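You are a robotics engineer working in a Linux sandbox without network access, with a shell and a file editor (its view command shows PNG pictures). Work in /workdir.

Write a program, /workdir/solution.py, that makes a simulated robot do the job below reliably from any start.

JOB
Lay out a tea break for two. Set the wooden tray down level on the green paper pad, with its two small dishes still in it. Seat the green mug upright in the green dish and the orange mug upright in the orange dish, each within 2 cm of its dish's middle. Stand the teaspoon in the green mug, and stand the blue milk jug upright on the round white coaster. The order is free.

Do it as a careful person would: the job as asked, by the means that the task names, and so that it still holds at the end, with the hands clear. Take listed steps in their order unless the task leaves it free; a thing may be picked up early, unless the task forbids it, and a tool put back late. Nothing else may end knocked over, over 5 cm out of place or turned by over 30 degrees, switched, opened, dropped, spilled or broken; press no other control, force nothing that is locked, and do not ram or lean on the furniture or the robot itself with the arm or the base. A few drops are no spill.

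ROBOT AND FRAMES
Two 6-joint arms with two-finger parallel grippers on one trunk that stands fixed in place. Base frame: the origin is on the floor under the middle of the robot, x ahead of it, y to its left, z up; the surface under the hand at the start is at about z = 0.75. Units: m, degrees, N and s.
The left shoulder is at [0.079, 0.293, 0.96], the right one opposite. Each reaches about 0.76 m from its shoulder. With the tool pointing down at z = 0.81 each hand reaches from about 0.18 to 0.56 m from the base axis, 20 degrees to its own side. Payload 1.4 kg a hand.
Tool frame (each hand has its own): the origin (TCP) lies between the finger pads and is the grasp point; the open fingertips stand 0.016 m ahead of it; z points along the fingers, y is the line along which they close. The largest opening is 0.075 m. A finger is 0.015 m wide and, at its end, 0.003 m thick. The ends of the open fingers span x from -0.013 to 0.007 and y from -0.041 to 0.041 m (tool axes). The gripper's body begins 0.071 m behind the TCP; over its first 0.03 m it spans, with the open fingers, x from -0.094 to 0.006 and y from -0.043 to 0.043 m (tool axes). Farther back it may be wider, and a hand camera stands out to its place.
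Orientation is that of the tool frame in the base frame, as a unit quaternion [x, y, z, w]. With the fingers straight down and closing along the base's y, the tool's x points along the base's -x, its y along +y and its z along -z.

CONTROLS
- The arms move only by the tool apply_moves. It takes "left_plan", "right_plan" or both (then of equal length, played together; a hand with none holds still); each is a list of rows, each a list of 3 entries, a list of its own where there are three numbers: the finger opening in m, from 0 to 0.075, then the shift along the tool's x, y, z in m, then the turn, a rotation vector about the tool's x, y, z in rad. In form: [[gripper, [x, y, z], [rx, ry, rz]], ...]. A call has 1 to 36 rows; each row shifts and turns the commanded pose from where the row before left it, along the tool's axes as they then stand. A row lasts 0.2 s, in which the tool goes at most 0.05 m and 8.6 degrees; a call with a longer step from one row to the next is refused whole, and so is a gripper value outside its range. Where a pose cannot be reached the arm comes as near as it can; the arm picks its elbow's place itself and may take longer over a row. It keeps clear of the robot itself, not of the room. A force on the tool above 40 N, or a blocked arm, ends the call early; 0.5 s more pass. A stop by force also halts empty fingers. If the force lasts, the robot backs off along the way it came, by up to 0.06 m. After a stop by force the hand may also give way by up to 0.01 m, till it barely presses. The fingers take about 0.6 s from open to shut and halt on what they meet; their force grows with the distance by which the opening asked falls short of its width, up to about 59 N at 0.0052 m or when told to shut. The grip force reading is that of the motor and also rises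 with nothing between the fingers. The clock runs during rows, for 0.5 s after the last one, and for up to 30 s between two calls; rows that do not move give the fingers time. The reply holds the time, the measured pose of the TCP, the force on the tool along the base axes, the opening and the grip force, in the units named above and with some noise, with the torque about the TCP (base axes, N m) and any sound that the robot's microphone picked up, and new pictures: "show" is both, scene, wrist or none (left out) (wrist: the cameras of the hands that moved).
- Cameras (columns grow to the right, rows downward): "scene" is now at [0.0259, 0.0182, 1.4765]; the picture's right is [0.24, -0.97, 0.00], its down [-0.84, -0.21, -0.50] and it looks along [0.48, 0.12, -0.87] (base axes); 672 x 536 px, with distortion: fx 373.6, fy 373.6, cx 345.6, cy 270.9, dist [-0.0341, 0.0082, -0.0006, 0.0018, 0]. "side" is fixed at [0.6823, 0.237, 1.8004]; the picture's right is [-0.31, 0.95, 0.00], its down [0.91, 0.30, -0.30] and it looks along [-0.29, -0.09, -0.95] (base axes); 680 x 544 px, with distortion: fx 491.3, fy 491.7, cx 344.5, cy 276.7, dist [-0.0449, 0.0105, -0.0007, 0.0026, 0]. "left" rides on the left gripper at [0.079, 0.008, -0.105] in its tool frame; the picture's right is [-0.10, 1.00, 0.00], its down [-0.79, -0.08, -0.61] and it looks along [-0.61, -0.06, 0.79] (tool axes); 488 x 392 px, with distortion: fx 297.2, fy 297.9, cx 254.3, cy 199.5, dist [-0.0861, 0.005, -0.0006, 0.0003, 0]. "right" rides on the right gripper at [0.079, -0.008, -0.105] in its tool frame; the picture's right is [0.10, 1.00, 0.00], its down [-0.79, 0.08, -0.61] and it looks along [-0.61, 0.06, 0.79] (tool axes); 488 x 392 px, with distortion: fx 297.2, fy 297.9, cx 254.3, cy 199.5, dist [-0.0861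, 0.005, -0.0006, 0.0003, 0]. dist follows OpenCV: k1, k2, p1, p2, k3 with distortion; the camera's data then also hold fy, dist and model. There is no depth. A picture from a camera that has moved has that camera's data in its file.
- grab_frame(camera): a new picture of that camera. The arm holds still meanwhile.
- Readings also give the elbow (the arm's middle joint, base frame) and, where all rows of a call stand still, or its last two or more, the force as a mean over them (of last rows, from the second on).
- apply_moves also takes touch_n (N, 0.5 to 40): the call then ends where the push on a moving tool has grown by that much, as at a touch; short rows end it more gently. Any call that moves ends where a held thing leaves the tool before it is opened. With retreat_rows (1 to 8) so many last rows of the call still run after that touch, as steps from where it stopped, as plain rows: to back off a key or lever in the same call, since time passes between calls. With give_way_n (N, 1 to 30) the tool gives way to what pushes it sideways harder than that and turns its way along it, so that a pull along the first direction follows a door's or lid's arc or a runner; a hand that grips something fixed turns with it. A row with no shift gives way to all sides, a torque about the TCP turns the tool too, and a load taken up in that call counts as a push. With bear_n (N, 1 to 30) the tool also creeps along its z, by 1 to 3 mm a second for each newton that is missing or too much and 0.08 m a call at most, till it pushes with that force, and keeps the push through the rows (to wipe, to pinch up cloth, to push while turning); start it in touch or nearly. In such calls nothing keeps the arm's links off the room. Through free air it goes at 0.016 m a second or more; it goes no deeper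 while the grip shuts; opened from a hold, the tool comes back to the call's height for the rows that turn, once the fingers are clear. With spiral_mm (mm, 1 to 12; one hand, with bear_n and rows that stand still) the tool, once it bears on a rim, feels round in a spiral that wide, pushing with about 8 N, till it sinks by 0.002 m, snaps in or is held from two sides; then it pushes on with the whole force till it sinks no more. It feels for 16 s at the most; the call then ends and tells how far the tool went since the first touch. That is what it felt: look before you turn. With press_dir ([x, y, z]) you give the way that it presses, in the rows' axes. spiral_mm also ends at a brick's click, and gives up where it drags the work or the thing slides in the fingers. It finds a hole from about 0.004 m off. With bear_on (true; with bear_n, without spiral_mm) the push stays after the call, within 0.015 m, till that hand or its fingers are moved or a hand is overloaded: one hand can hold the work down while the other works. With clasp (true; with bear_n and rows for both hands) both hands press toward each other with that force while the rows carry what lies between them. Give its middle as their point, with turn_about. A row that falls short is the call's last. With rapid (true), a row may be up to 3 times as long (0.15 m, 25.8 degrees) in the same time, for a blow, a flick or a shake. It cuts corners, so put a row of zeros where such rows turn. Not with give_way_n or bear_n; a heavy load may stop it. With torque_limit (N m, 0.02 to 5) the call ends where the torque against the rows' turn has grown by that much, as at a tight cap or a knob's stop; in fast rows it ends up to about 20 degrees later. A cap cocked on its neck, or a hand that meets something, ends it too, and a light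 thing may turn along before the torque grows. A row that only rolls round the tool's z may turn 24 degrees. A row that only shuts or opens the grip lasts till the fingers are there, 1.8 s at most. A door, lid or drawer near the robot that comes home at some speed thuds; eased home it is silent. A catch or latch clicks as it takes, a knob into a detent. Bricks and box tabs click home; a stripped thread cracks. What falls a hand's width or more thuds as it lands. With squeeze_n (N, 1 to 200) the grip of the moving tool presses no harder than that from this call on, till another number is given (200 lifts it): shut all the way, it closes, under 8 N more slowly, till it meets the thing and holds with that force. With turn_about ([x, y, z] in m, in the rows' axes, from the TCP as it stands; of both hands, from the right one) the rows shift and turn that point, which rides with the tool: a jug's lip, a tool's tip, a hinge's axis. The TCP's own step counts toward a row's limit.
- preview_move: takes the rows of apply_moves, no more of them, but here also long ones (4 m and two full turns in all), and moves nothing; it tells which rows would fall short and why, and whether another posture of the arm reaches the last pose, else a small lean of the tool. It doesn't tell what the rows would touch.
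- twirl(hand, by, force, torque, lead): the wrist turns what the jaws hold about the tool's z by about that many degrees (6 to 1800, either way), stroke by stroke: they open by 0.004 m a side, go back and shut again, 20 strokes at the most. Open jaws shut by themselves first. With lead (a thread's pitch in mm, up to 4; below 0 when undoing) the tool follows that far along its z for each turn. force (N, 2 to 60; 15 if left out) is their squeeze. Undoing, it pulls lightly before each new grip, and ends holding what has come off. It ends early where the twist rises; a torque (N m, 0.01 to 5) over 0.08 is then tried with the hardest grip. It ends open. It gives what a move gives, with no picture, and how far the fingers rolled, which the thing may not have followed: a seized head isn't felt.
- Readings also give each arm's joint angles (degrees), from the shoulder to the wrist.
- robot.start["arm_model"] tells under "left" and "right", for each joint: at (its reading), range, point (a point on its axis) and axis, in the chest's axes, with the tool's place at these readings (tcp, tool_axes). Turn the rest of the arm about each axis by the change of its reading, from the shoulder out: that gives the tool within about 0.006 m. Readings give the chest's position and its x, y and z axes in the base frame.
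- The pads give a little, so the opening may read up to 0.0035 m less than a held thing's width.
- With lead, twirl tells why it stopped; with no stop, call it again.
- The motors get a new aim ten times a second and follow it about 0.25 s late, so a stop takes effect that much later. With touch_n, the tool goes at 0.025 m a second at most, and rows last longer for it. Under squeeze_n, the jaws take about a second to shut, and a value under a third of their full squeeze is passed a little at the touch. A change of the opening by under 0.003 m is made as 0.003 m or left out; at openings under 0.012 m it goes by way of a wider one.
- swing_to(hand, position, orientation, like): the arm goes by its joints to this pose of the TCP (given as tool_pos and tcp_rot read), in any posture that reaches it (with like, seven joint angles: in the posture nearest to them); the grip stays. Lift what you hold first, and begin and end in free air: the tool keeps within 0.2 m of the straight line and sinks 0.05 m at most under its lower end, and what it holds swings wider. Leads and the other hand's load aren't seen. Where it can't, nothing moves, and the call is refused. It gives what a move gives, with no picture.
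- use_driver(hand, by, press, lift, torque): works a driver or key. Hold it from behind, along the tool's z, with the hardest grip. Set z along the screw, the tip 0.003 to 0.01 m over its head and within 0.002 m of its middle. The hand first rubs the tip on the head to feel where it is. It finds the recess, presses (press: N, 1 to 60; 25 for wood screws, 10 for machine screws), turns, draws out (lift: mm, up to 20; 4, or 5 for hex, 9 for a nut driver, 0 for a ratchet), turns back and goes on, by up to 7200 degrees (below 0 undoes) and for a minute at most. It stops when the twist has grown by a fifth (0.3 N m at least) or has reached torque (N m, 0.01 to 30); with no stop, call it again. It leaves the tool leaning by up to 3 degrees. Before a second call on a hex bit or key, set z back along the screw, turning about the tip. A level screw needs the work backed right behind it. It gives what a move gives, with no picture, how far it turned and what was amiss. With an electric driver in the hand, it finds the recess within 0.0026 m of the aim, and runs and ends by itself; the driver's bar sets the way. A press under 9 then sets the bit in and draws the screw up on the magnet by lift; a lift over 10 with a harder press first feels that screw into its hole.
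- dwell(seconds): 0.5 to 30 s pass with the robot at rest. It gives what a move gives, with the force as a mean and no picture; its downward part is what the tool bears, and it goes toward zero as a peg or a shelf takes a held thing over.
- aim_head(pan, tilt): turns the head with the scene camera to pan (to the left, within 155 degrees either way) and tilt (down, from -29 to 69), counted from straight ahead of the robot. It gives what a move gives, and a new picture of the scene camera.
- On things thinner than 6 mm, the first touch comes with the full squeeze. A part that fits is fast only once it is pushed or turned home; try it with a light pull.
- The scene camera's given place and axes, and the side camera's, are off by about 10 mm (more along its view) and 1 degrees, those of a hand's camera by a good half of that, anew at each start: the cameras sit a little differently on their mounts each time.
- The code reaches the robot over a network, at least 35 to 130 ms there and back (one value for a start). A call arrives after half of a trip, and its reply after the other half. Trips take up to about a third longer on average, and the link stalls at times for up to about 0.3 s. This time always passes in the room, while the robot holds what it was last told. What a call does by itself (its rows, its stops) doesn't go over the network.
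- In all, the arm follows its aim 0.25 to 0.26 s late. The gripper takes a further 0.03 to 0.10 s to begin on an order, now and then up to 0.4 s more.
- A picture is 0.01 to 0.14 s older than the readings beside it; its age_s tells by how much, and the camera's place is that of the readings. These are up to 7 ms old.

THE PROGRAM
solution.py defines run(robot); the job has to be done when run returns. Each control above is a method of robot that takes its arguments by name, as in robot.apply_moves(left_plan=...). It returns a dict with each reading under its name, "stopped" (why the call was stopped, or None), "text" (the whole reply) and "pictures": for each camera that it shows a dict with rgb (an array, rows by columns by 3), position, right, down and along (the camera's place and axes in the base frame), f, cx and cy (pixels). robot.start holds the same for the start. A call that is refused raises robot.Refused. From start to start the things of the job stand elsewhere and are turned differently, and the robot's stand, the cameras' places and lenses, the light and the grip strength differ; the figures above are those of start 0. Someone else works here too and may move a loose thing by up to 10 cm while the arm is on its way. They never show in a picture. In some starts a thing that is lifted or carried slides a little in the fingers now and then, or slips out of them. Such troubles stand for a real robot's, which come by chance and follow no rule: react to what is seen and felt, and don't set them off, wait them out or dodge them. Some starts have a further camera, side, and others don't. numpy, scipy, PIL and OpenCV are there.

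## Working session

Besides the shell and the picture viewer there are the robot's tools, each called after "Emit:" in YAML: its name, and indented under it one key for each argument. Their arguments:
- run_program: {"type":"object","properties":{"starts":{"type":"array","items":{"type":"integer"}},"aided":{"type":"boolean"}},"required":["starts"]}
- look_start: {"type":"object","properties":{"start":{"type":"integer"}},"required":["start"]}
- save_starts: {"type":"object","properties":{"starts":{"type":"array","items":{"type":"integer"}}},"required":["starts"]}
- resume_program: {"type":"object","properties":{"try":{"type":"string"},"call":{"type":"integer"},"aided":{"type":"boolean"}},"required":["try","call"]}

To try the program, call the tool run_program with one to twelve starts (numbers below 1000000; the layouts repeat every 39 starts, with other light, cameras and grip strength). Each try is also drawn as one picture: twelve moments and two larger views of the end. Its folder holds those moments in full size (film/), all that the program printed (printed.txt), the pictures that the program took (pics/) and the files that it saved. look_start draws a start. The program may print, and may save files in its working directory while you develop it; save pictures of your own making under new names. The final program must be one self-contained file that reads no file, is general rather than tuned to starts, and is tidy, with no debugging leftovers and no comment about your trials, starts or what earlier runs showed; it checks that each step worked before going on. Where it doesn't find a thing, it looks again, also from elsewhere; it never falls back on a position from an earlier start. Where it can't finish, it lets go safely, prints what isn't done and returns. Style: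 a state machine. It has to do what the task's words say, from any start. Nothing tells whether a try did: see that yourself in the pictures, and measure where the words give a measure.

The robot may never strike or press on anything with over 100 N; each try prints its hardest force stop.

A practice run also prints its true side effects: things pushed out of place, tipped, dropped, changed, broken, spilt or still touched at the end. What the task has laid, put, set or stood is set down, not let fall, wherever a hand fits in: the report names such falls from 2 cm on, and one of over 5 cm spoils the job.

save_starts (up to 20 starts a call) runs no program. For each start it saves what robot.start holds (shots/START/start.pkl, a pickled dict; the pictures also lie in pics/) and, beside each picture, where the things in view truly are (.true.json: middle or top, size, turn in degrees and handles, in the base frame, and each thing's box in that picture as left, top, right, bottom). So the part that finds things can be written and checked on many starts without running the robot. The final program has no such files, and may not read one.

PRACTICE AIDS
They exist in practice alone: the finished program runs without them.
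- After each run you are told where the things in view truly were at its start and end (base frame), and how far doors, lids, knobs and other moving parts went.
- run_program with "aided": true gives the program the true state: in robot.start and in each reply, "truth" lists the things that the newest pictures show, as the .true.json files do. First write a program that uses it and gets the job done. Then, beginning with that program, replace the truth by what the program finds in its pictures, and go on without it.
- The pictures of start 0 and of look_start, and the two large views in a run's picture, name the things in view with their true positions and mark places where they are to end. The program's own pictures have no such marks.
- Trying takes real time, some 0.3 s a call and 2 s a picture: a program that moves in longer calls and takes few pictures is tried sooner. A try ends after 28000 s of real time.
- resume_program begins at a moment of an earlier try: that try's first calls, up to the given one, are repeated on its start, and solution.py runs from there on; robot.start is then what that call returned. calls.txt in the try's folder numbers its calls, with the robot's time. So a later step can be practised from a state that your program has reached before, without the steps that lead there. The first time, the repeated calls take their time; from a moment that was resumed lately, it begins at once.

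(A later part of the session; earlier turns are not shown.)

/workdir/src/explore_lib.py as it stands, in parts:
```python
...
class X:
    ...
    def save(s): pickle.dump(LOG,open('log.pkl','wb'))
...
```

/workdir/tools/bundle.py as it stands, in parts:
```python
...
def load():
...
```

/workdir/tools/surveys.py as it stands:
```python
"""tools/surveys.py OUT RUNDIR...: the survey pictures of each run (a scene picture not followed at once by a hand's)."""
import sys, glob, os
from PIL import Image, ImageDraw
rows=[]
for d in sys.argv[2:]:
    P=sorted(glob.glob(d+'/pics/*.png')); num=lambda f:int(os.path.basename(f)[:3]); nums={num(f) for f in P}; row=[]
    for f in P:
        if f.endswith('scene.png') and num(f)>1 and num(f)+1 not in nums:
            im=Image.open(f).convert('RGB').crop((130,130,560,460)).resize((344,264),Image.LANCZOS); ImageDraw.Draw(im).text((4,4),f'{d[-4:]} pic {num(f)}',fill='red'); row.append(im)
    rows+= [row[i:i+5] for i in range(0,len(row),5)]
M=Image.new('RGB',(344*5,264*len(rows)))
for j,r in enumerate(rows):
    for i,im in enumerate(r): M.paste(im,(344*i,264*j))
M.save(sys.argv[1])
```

```bash
cd /workdir && cmp solution.py /tmp/solution_048.py && echo "solution.py unchanged" && python3 tools/measure.py <<'E'
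1170|.426 .058 .772 -90|.423 .06 -90|.399 .102 .827 -171|.41 .102|.433 .007 .827 -149|.44 .014|.426 .118 .848|.744 .309 .805 19|.725 .304
1171|.424 .045 .772 -89|.421 .047 -90|.397 .088 .827 -170|.408 .088|.431 -.008 .827 -151|.439 .001|.392 .092 .852|.734 .289 .805 -171|.751 .295
1172|.342 -.009 .772 -95|.342 -.007 -96|.32 .038 .827 -178|.331 .036|.367 -.055 .827 7|.353 -.054|.354 .051 .85|.739 .216 .805 161|.749 .213
1173|.452 -.009 .772 -107|.448 -.005 166|.44 .041 .827 171|.45 .038|.467 -.059 .827 -9|.453 -.055|.471 .028 .848|.803 .264 .805 -149|.827 .272
1174|.353 -.185 .772 -86|.351 -.187 3|.322 -.142 .827 -170|.335 -.143|.384 -.227 .827 7|.37 -.229|.361 -.149 .852|.7 .14 .805 175|.715 .141
1175|.451 .008 .772 -91|.45 .009 -90|.447 .059 .827 25|.437 .052|.457 -.045 .827 -160|.464 -.037|.452 .06 .851|.795 .418 .805 0|.776 .414
1176|.391 .201 .772 -81|.391 .205 99|.361 .24 .827 -157|.37 .24|.426 .16 .827 13|.413 .16|.395 .262 .852|.78 .433 .805 29|.759 .425
1177|.445 -.001 .772 -94|.442 -.001 175|.42 .045 .827 -174|.431 .044|.468 -.047 .827 3|.454 -.046|.457 .051 .849|.787 .274 .805 26|.78 .267
1178|.356 .071 .772 -107|.353 .073 163|.344 .121 .827 174|.354 .118|.369 .022 .827 -7|.357 .025|.378 .135 .851|.72 .239 .805 -23|.7 .247
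1179|.353 -.244 .772 -135|.351 -.241 -135|.367 -.194 .827 142|.374 -.203|.322 -.283 .827 155|.332 -.285|.398 -.219 .851|.809 -.351 .805 6|.793 -.353
1180|.41 -.049 .772 -66|.399 -.057 22|.368 -.019 .827 -140|.378 -.015|.453 -.077 .827 34|.441 -.083|.407 -.017 .854|.643 .203 .805 8|.626 .201
1181|.324 .301 .772 -91|.323 .302 -90|.297 .346 .827 -170|.31 .344|.329 .251 .827 -160|.338 .257|.33 .332 .851|.682 .466 .805 36|.663 .456
E
cat runs/048_*/printed.txt | wc -c
python3 - <<'P'
import glob, json, numpy as np
from PIL import Image, ImageDraw
for d in sorted(glob.glob('runs/048_*')):
    L=[l.split() for l in open(d+'/calls.txt')]; heads=[i for i,l in enumerate(L) if l[-1]=='aim_head']; print(d[-4:],len(heads)-1,'moves')
    for k,(a,b) in enumerate(zip(heads,heads[1:])):
        s=' '.join({'grab_frame':'G','aim_head':'','dwell':'dw'}.get(L[i][-1],'%.1f'%(float(L[i][1])-float(L[i-1][1]))) for i in range(a+1,b))
        if 'G G' not in s or s.split()[-2]!='G' and s.split()[-3:-1]!=['G','dw'] and s.split()[-3]!='G': print('    move',k+1,f'calls {a+1}-{b+1}:',s)
def proj(f,p):
    c=json.load(open(f[:-4]+'.json')); v=np.array(p)-c['position']; x,y,z=(v@np.array(c[k]) for k in('right','down','along'))
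    return c['cx']+c['f']*x/z, c['cy']+c['f']*y/z
mid=[(.57,.17),(.57,.16),(.53,.1),(.62,.12),(.52,-.03),(.6,.2),(.56,.31),(.6,.13),(.52,.16),(.56,-.3),(.5,.06),(.48,.38)]
M=Image.new('RGB',(420*4,420*3))
for i,d in enumerate(sorted(glob.glob('runs/048_*'))):
    f=sorted(glob.glob(d+'/pics/*_scene.png'))[-1]; u,v=proj(f,(*mid[i],.8)); v+=20
    im=Image.open(f).convert('RGB').crop((int(u-135),int(v-135),int(u+135),int(v+135))).resize((420,420),Image.LANCZOS); ImageDraw.Draw(im).text((4,4),d[-4:],fill='red'); M.paste(im,(420*(i%4),420*(i//4)))
M.save('out/ends048.png')
P
```

```text
solution.py unchanged
1170 OK  tray 0.4 (edge room 1.8)  green mid 1.1 axis 0.8  orange mid 1.0 axis 0.9  spoon 1.6 z0.848  jug 0.2
1171 OK  tray 0.4 (edge room 1.6)  green mid 1.1 axis 0.8  orange mid 1.2 axis 0.8  spoon 2.3 z0.852  jug 0.3
1172 OK  tray 0.2 (edge room 1.9)  green mid 1.1 axis 0.8  orange mid 1.4 axis 0.6  spoon 2.0 z0.85  jug 0.8
1173 OK  tray 0.6 (edge room 1.1)  green mid 1.0 axis 0.8  orange mid 1.5 axis 0.5  spoon 1.6 z0.848  jug 0.8
1174 OK  tray 0.3 (edge room 1.7)  green mid 1.3 axis 0.7  orange mid 1.4 axis 0.5  spoon 2.3 z0.852  jug 0.4
1175 OK  tray 0.1 (edge room 1.8)  green mid 1.2 axis 0.7  orange mid 1.1 axis 1.1  spoon 2.4 z0.851  jug 0.4
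1176 OK  tray 0.4 (edge room 2.0)  green mid 0.9 axis 1.1  orange mid 1.3 axis 0.7  spoon 2.2 z0.852  jug 0.5
1177 OK  tray 0.3 (edge room 1.6)  green mid 1.1 axis 0.8  orange mid 1.4 axis 0.5  spoon 1.9 z0.849  jug 1.0
1178 OK  tray 0.4 (edge room 1.8)  green mid 1.0 axis 0.9  orange mid 1.2 axis 0.7  spoon 2.2 z0.851  jug 0.3
1179 OK  tray 0.4 (edge room 1.7)  green mid 1.1 axis 0.8  orange mid 1.0 axis 0.9  spoon 2.1 z0.851  jug 0.3
1180 OK  tray 1.4 (edge room 0.4)  green mid 1.1 axis 0.9  orange mid 1.3 axis 0.6  spoon 2.7 z0.854  jug 0.2
1181 OK  tray 0.1 (edge room 1.8)  green mid 1.3 axis 0.8  orange mid 1.1 axis 0.9  spoon 2.3 z0.851  jug 0.4
0
1170 5 moves
1171 6 moves
    move 5 calls 108-117: 4.2 G 3.1 G 3.0 1.2 3.2 4.0
1172 5 moves
1173 6 moves
    move 2 calls 39-50: 4.8 G 6.1 G 3.4 G 2.7 1.1 3.1 3.6
1174 5 moves
1175 7 moves
1176 7 moves
    move 1 calls 4-29: 11.7 G 5.3 dw G 4.7 dw G 3.8 dw G 3.8 2.8 dw 2.2 dw 1.6 dw G 4.0 1.4 1.3 3.2 5.3
1177 6 moves
1178 7 moves
    move 4 calls 85-92: 5.6 G 3.1 1.2 3.1 3.3
1179 5 moves
1180 7 moves
    move 3 calls 58-67: 4.8 G 3.4 G 3.2 1.3 3.2 3.9
1181 9 moves
    move 1 calls 4-8: G 6.6 G
    move 2 calls 8-11: 4.7 G
```

```bash
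cd /workdir && python3 tools/surveys.py out/sv_d.png runs/048_start1176 runs/048_start1180 runs/048_start1181 && python3 tools/surveys.py out/sv_e.png runs/048_start1171 runs/048_start1173 runs/048_start1178 && python3 - <<'P'
import glob, os
from PIL import Image, ImageDraw
for n in (1175,1180,1181):
    d=f'runs/048_start{n}'; L=[l.split() for l in open(d+'/calls.txt')]; heads=[i for i,l in enumerate(L) if l[-1]=='aim_head']
    for k,(a,b) in enumerate(zip(heads,heads[1:])):
        print(n,k+1,' '.join({'grab_frame':'G','dwell':'dw'}.get(L[i][-1],'%.1f'%(float(L[i][1])-float(L[i-1][1]))) for i in range(a+1,b)))
P
```

```text
1175 1 15.1 G 6.1 G 5.0 G 3.9 G 3.8 2.8 G 5.0 G G 3.5 G 4.1 1.4 1.4 3.4 G 7.1
1175 2 8.6 G 5.1 G 3.7 dw G 2.7 dw G 3.8 3.0 dw G 6.6 dw G G 2.3 G 2.7 G 3.0 1.6 1.4 3.4 G 6.0
1175 3 4.7 G 3.2 G 3.6 G 2.9 G 3.0 2.6 G 7.8 G 3.9 G G 1.8 G 2.6 G 2.9 1.4 1.4 3.4 G 4.9
1175 4 4.7 G 3.8 G 2.9 G 3.5 2.6 G 5.8 G 3.7 G G 2.3 G 2.8 G 3.2 1.4 1.4 3.4 G 5.2
1175 5 5.1 G 3.3 G 2.7 G 2.8 2.6 G 5.2 G G 1.7 G 1.8 G 1.8 G 2.9 2.2 1.4 3.2 G 4.5
1175 6 6.0 G 3.1 G 2.6 G 1.6 G 1.7 G 2.7 3.6 3.0 G 5.3 G G 2.5 G 1.5 G 2.5 1.4 1.4 3.4 G 4.3
1175 7 3.8 G 3.2 G 2.7 G 2.5 3.4 2.8 G 8.1 G 4.1 G G 1.9 G 4.1 G 2.9 1.4 1.4 3.2 G 5.9
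1180 1 12.2 G 5.7 G 4.3 G 3.6 G 2.9 G 3.8 3.2 2.2 G 7.1 G G 2.3 G 2.6 G 3.0 1.6 1.4 1.4 3.3 G 5.6
1180 2 5.4 G 4.9 G 3.5 G 3.1 G 2.9 2.6 G 6.0 G 3.2 G G 2.8 G 2.9 1.5 1.6 3.4 G 4.3
1180 3 4.8 G 3.4 G 3.2 1.3 3.2 3.9
1180 4 4.1 G 3.6 G 3.1 G 3.0 2.7 G 3.7 G 3.9 G G 2.0 G 2.6 G 2.8 1.4 1.4 3.5 G 5.0
1180 5 4.4 G 3.4 G 2.9 G 3.1 2.6 G 8.3 G 4.3 G G 2.0 G 2.8 G 3.3 1.4 1.4 3.5 G 5.0
1180 6 6.2 G 3.3 G 2.9 G 2.8 2.8 G 4.3 G G 1.8 G 2.6 G 1.8 G 2.7 1.6 1.5 3.2 G 4.4
1180 7 4.2 G 3.2 G 1.8 G 1.8 G 3.0 G 1.8 G 2.7 3.6 3.1 G 8.8 3.2 G 4.8 G G 1.9 G 4.1 G 2.7 1.4 1.4 3.3 G 7.8
1181 1 G 6.6 G
1181 2 4.7 G
1181 3 6.0 G 5.0 3.0 3.5 G 6.2 G 4.7 G 3.7 G 3.6 2.8 G 6.5 G G 1.8 G 2.0 G 2.8 1.4 1.4 3.4 G 5.9
1181 4 4.5 G 3.1 G 2.8 G 2.7 2.6 G 6.6 G 4.7 G G 1.8 G 2.7 G 2.9 1.4 1.7 3.4 G 3.2
1181 5 4.9 G 3.7 G 2.9 G 3.1 2.6 G 6.1 G 3.7 G G 2.0 G 2.7 G 2.9 1.4 1.3 3.4 G 4.0
1181 6 6.2 G 3.2 G 2.9 G 2.7 2.6 G 5.6 G G 1.7 G 1.8 G 1.7 G 2.7 1.7 1.4 3.2 G 3.9
1181 7 7.7 G 4.4 G 3.3 G 2.8 G 2.7 3.4 3.0 G 4.7 G G 3.0 G 3.0 1.6 1.4 3.4 G 6.1
1181 8 6.3 G 3.3 G 2.7 G 2.5 3.4 2.8 G 8.9 3.1 G 8.1 1.4 G G 2.6 G 2.6 1.6 2.1 1.4 3.4 G 4.7
1181 9 4.4 G 3.3 G 2.0 G 2.9 G 2.5 3.4 2.7 G 8.9 1.4 G 4.0 G G 1.9 G 4.1 G 2.7 1.3 1.4 3.2 G 5.3
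```

View /workdir/out/ends048.png

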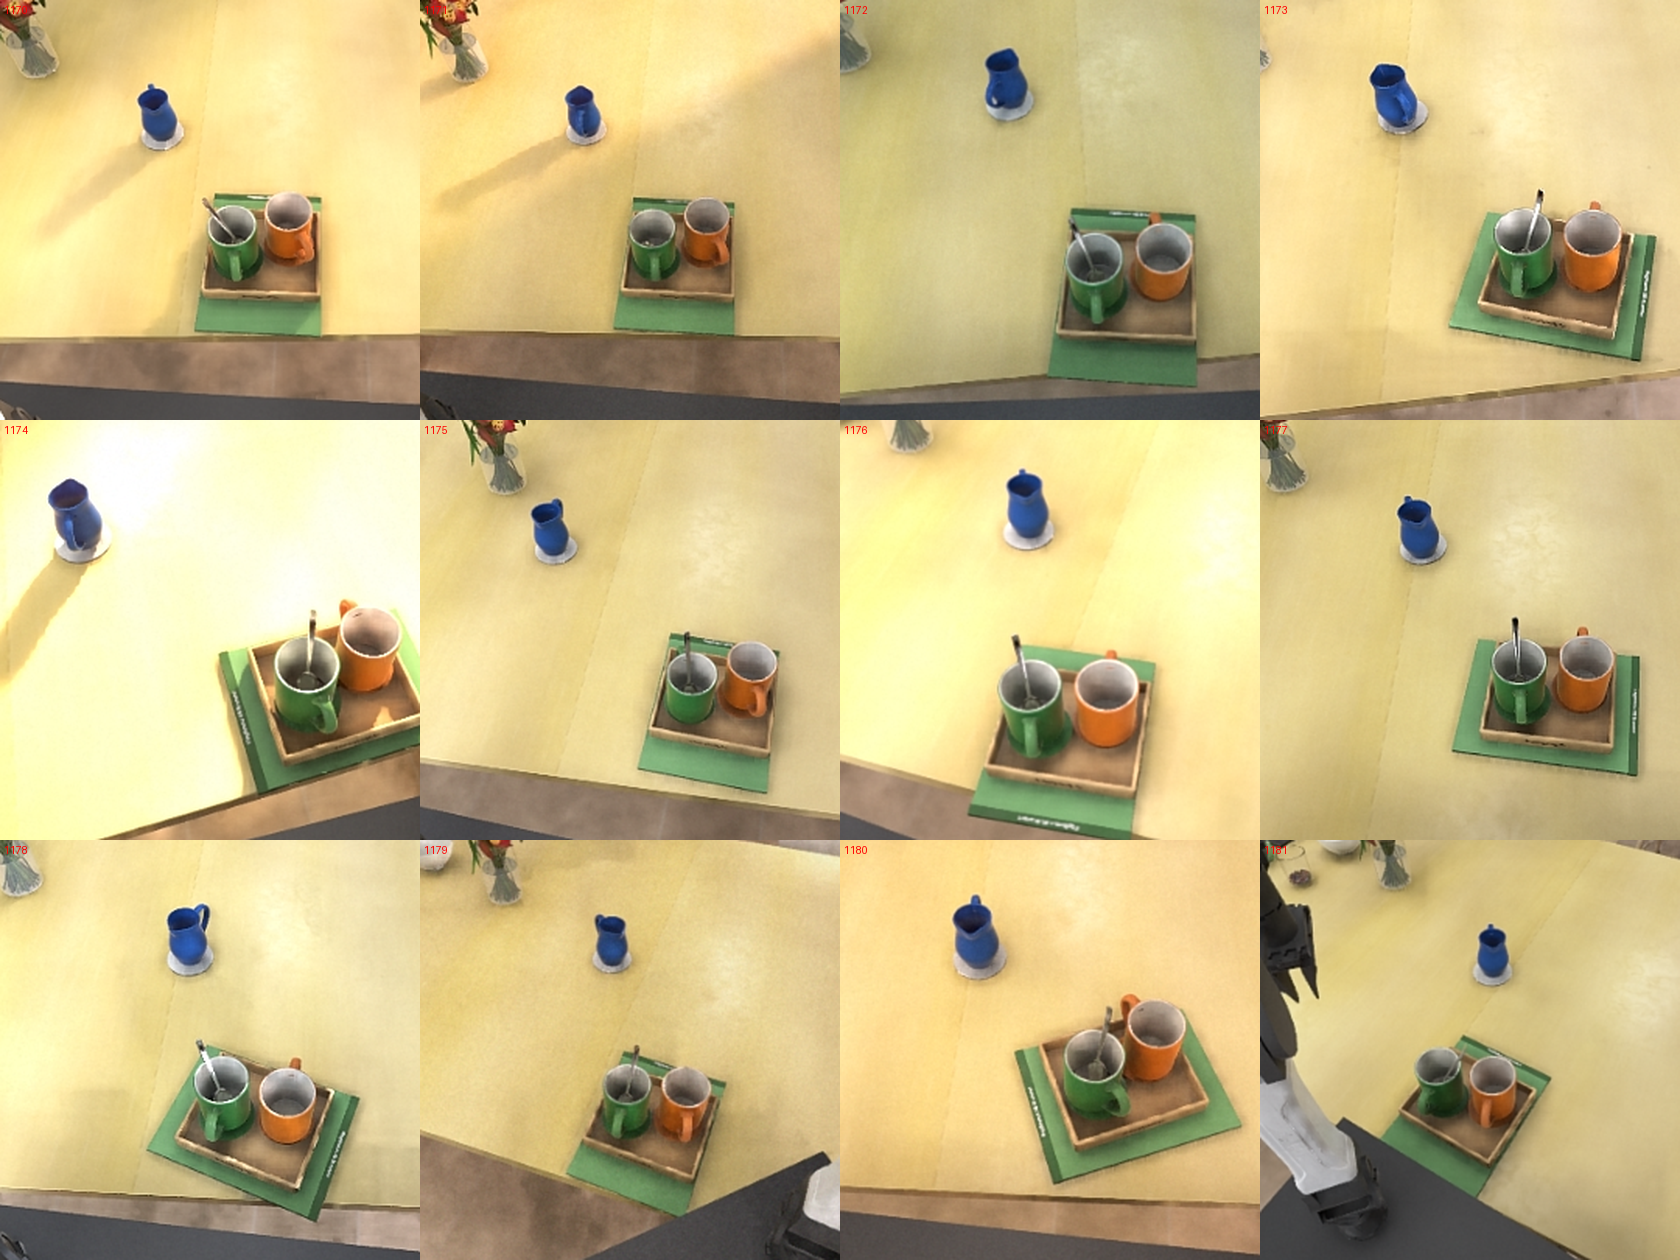

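View /workdir/out/sv_d.png

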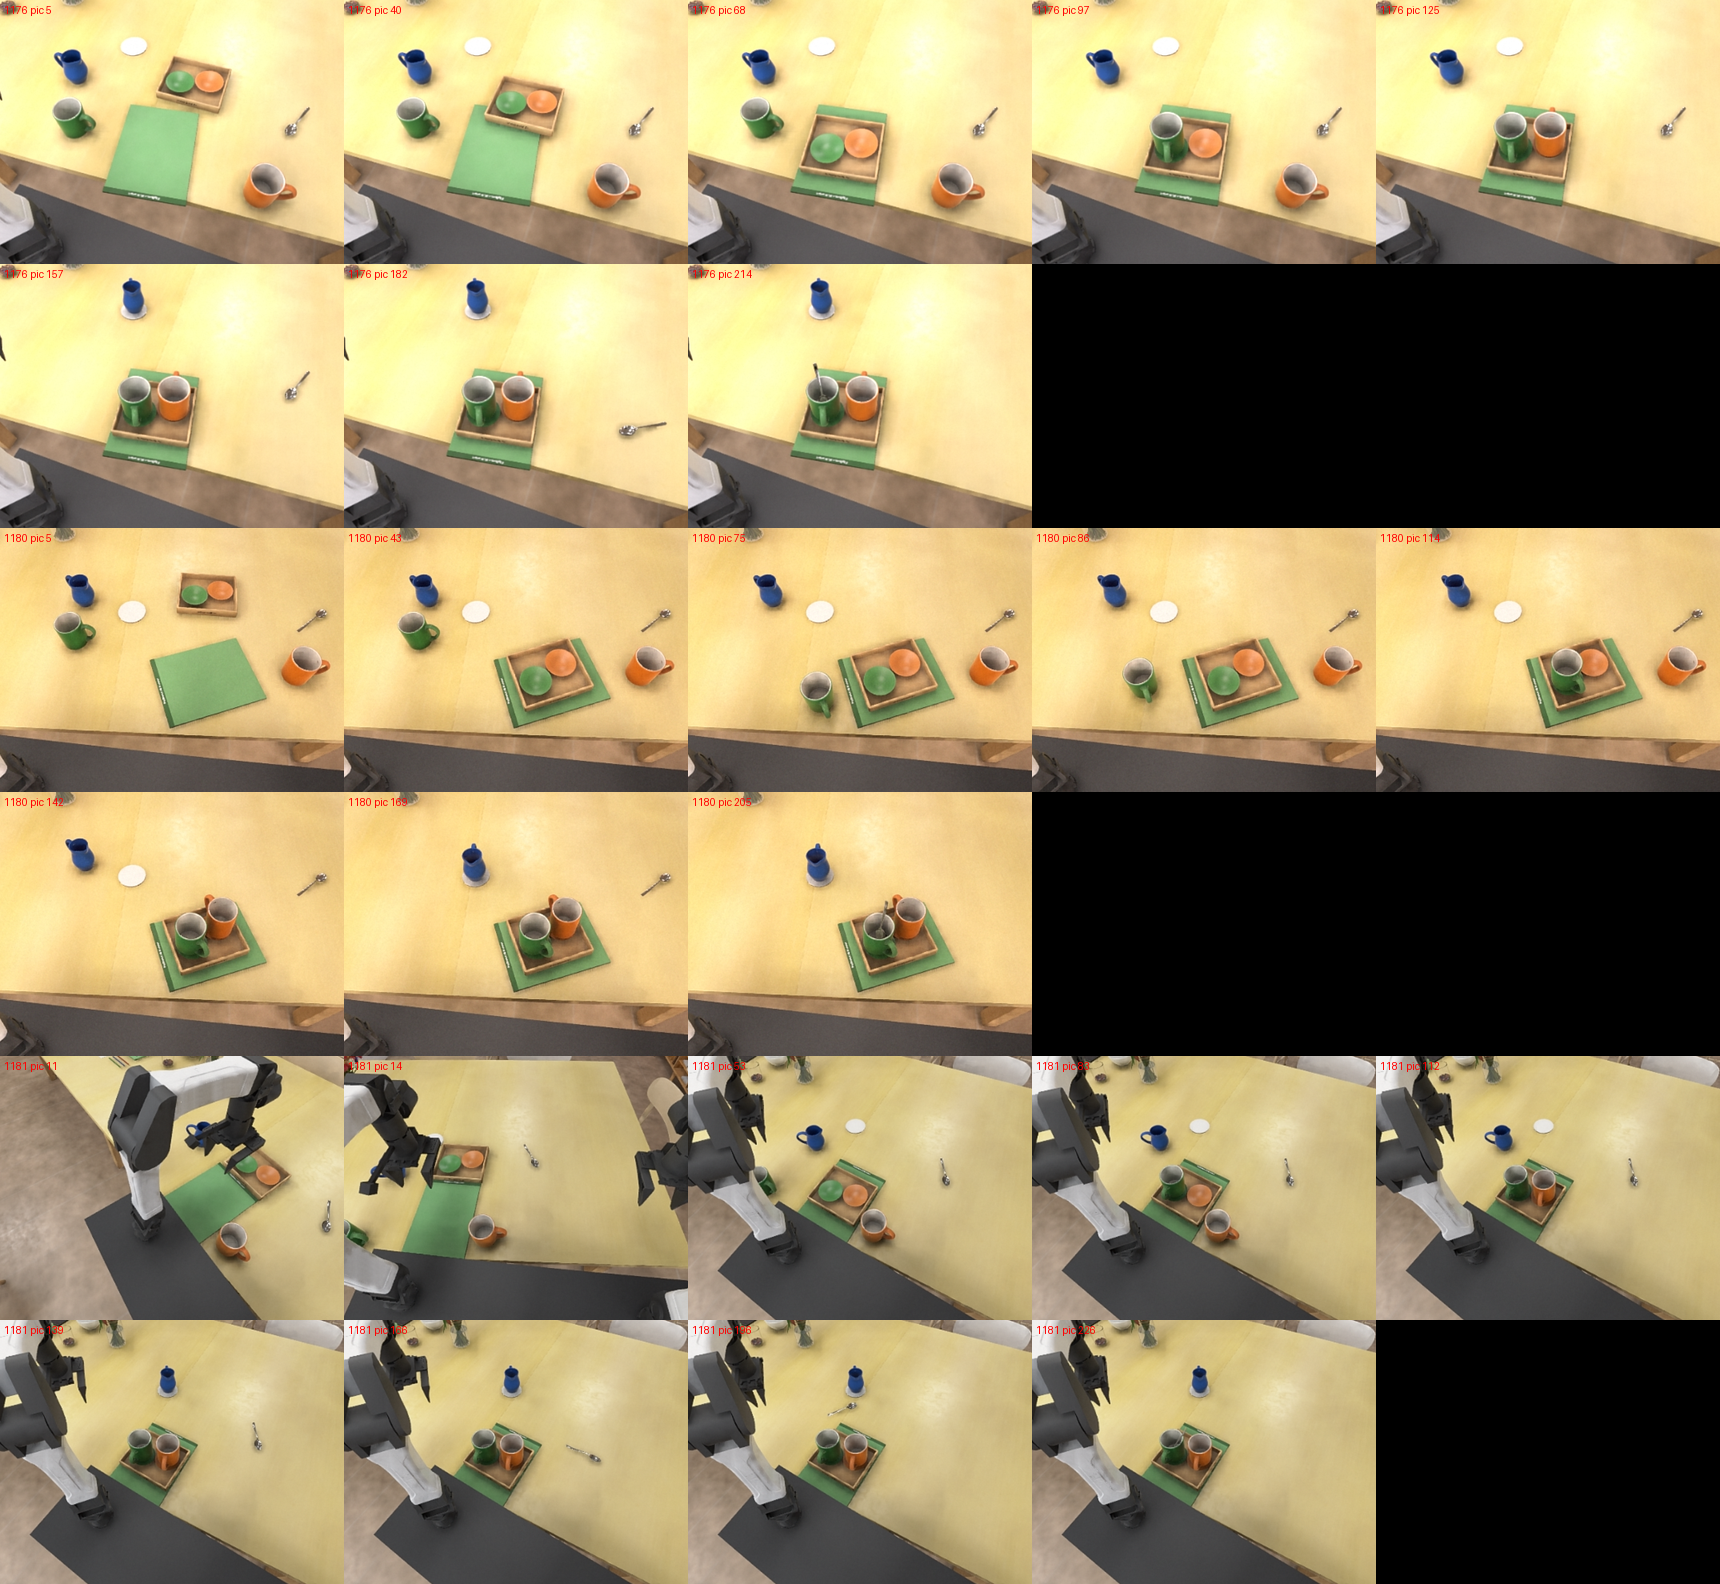

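```bash
cd /workdir; cmp solution.py /tmp/solution_048.py && echo "identical to the build of run 048"; wc -l solution.py; python3 -m py_compile solution.py && echo compiles; grep -nE "truth|open\(|pickle|np\.load|imread|imwrite|savez|\.save\(" solution.py | head; grep -nE "^(import|from) " solution.py; ls -dt /workdir/*/ | head
```

```text
identical to the build of run 048
2122 solution.py
compiles
9:from collections import Counter
10:from copy import deepcopy
11:from dataclasses import dataclass, replace
12:from itertools import accumulate, chain, product
14:import cv2
15:import numpy as np
16:from scipy.spatial import cKDTree
17:from scipy.spatial.transform import Rotation
/workdir/__pycache__/
/workdir/out/
/workdir/runs/
/workdir/tools/
/workdir/prog/
/workdir/src/
/workdir/shots/
/workdir/pics/
/workdir/start0/
```

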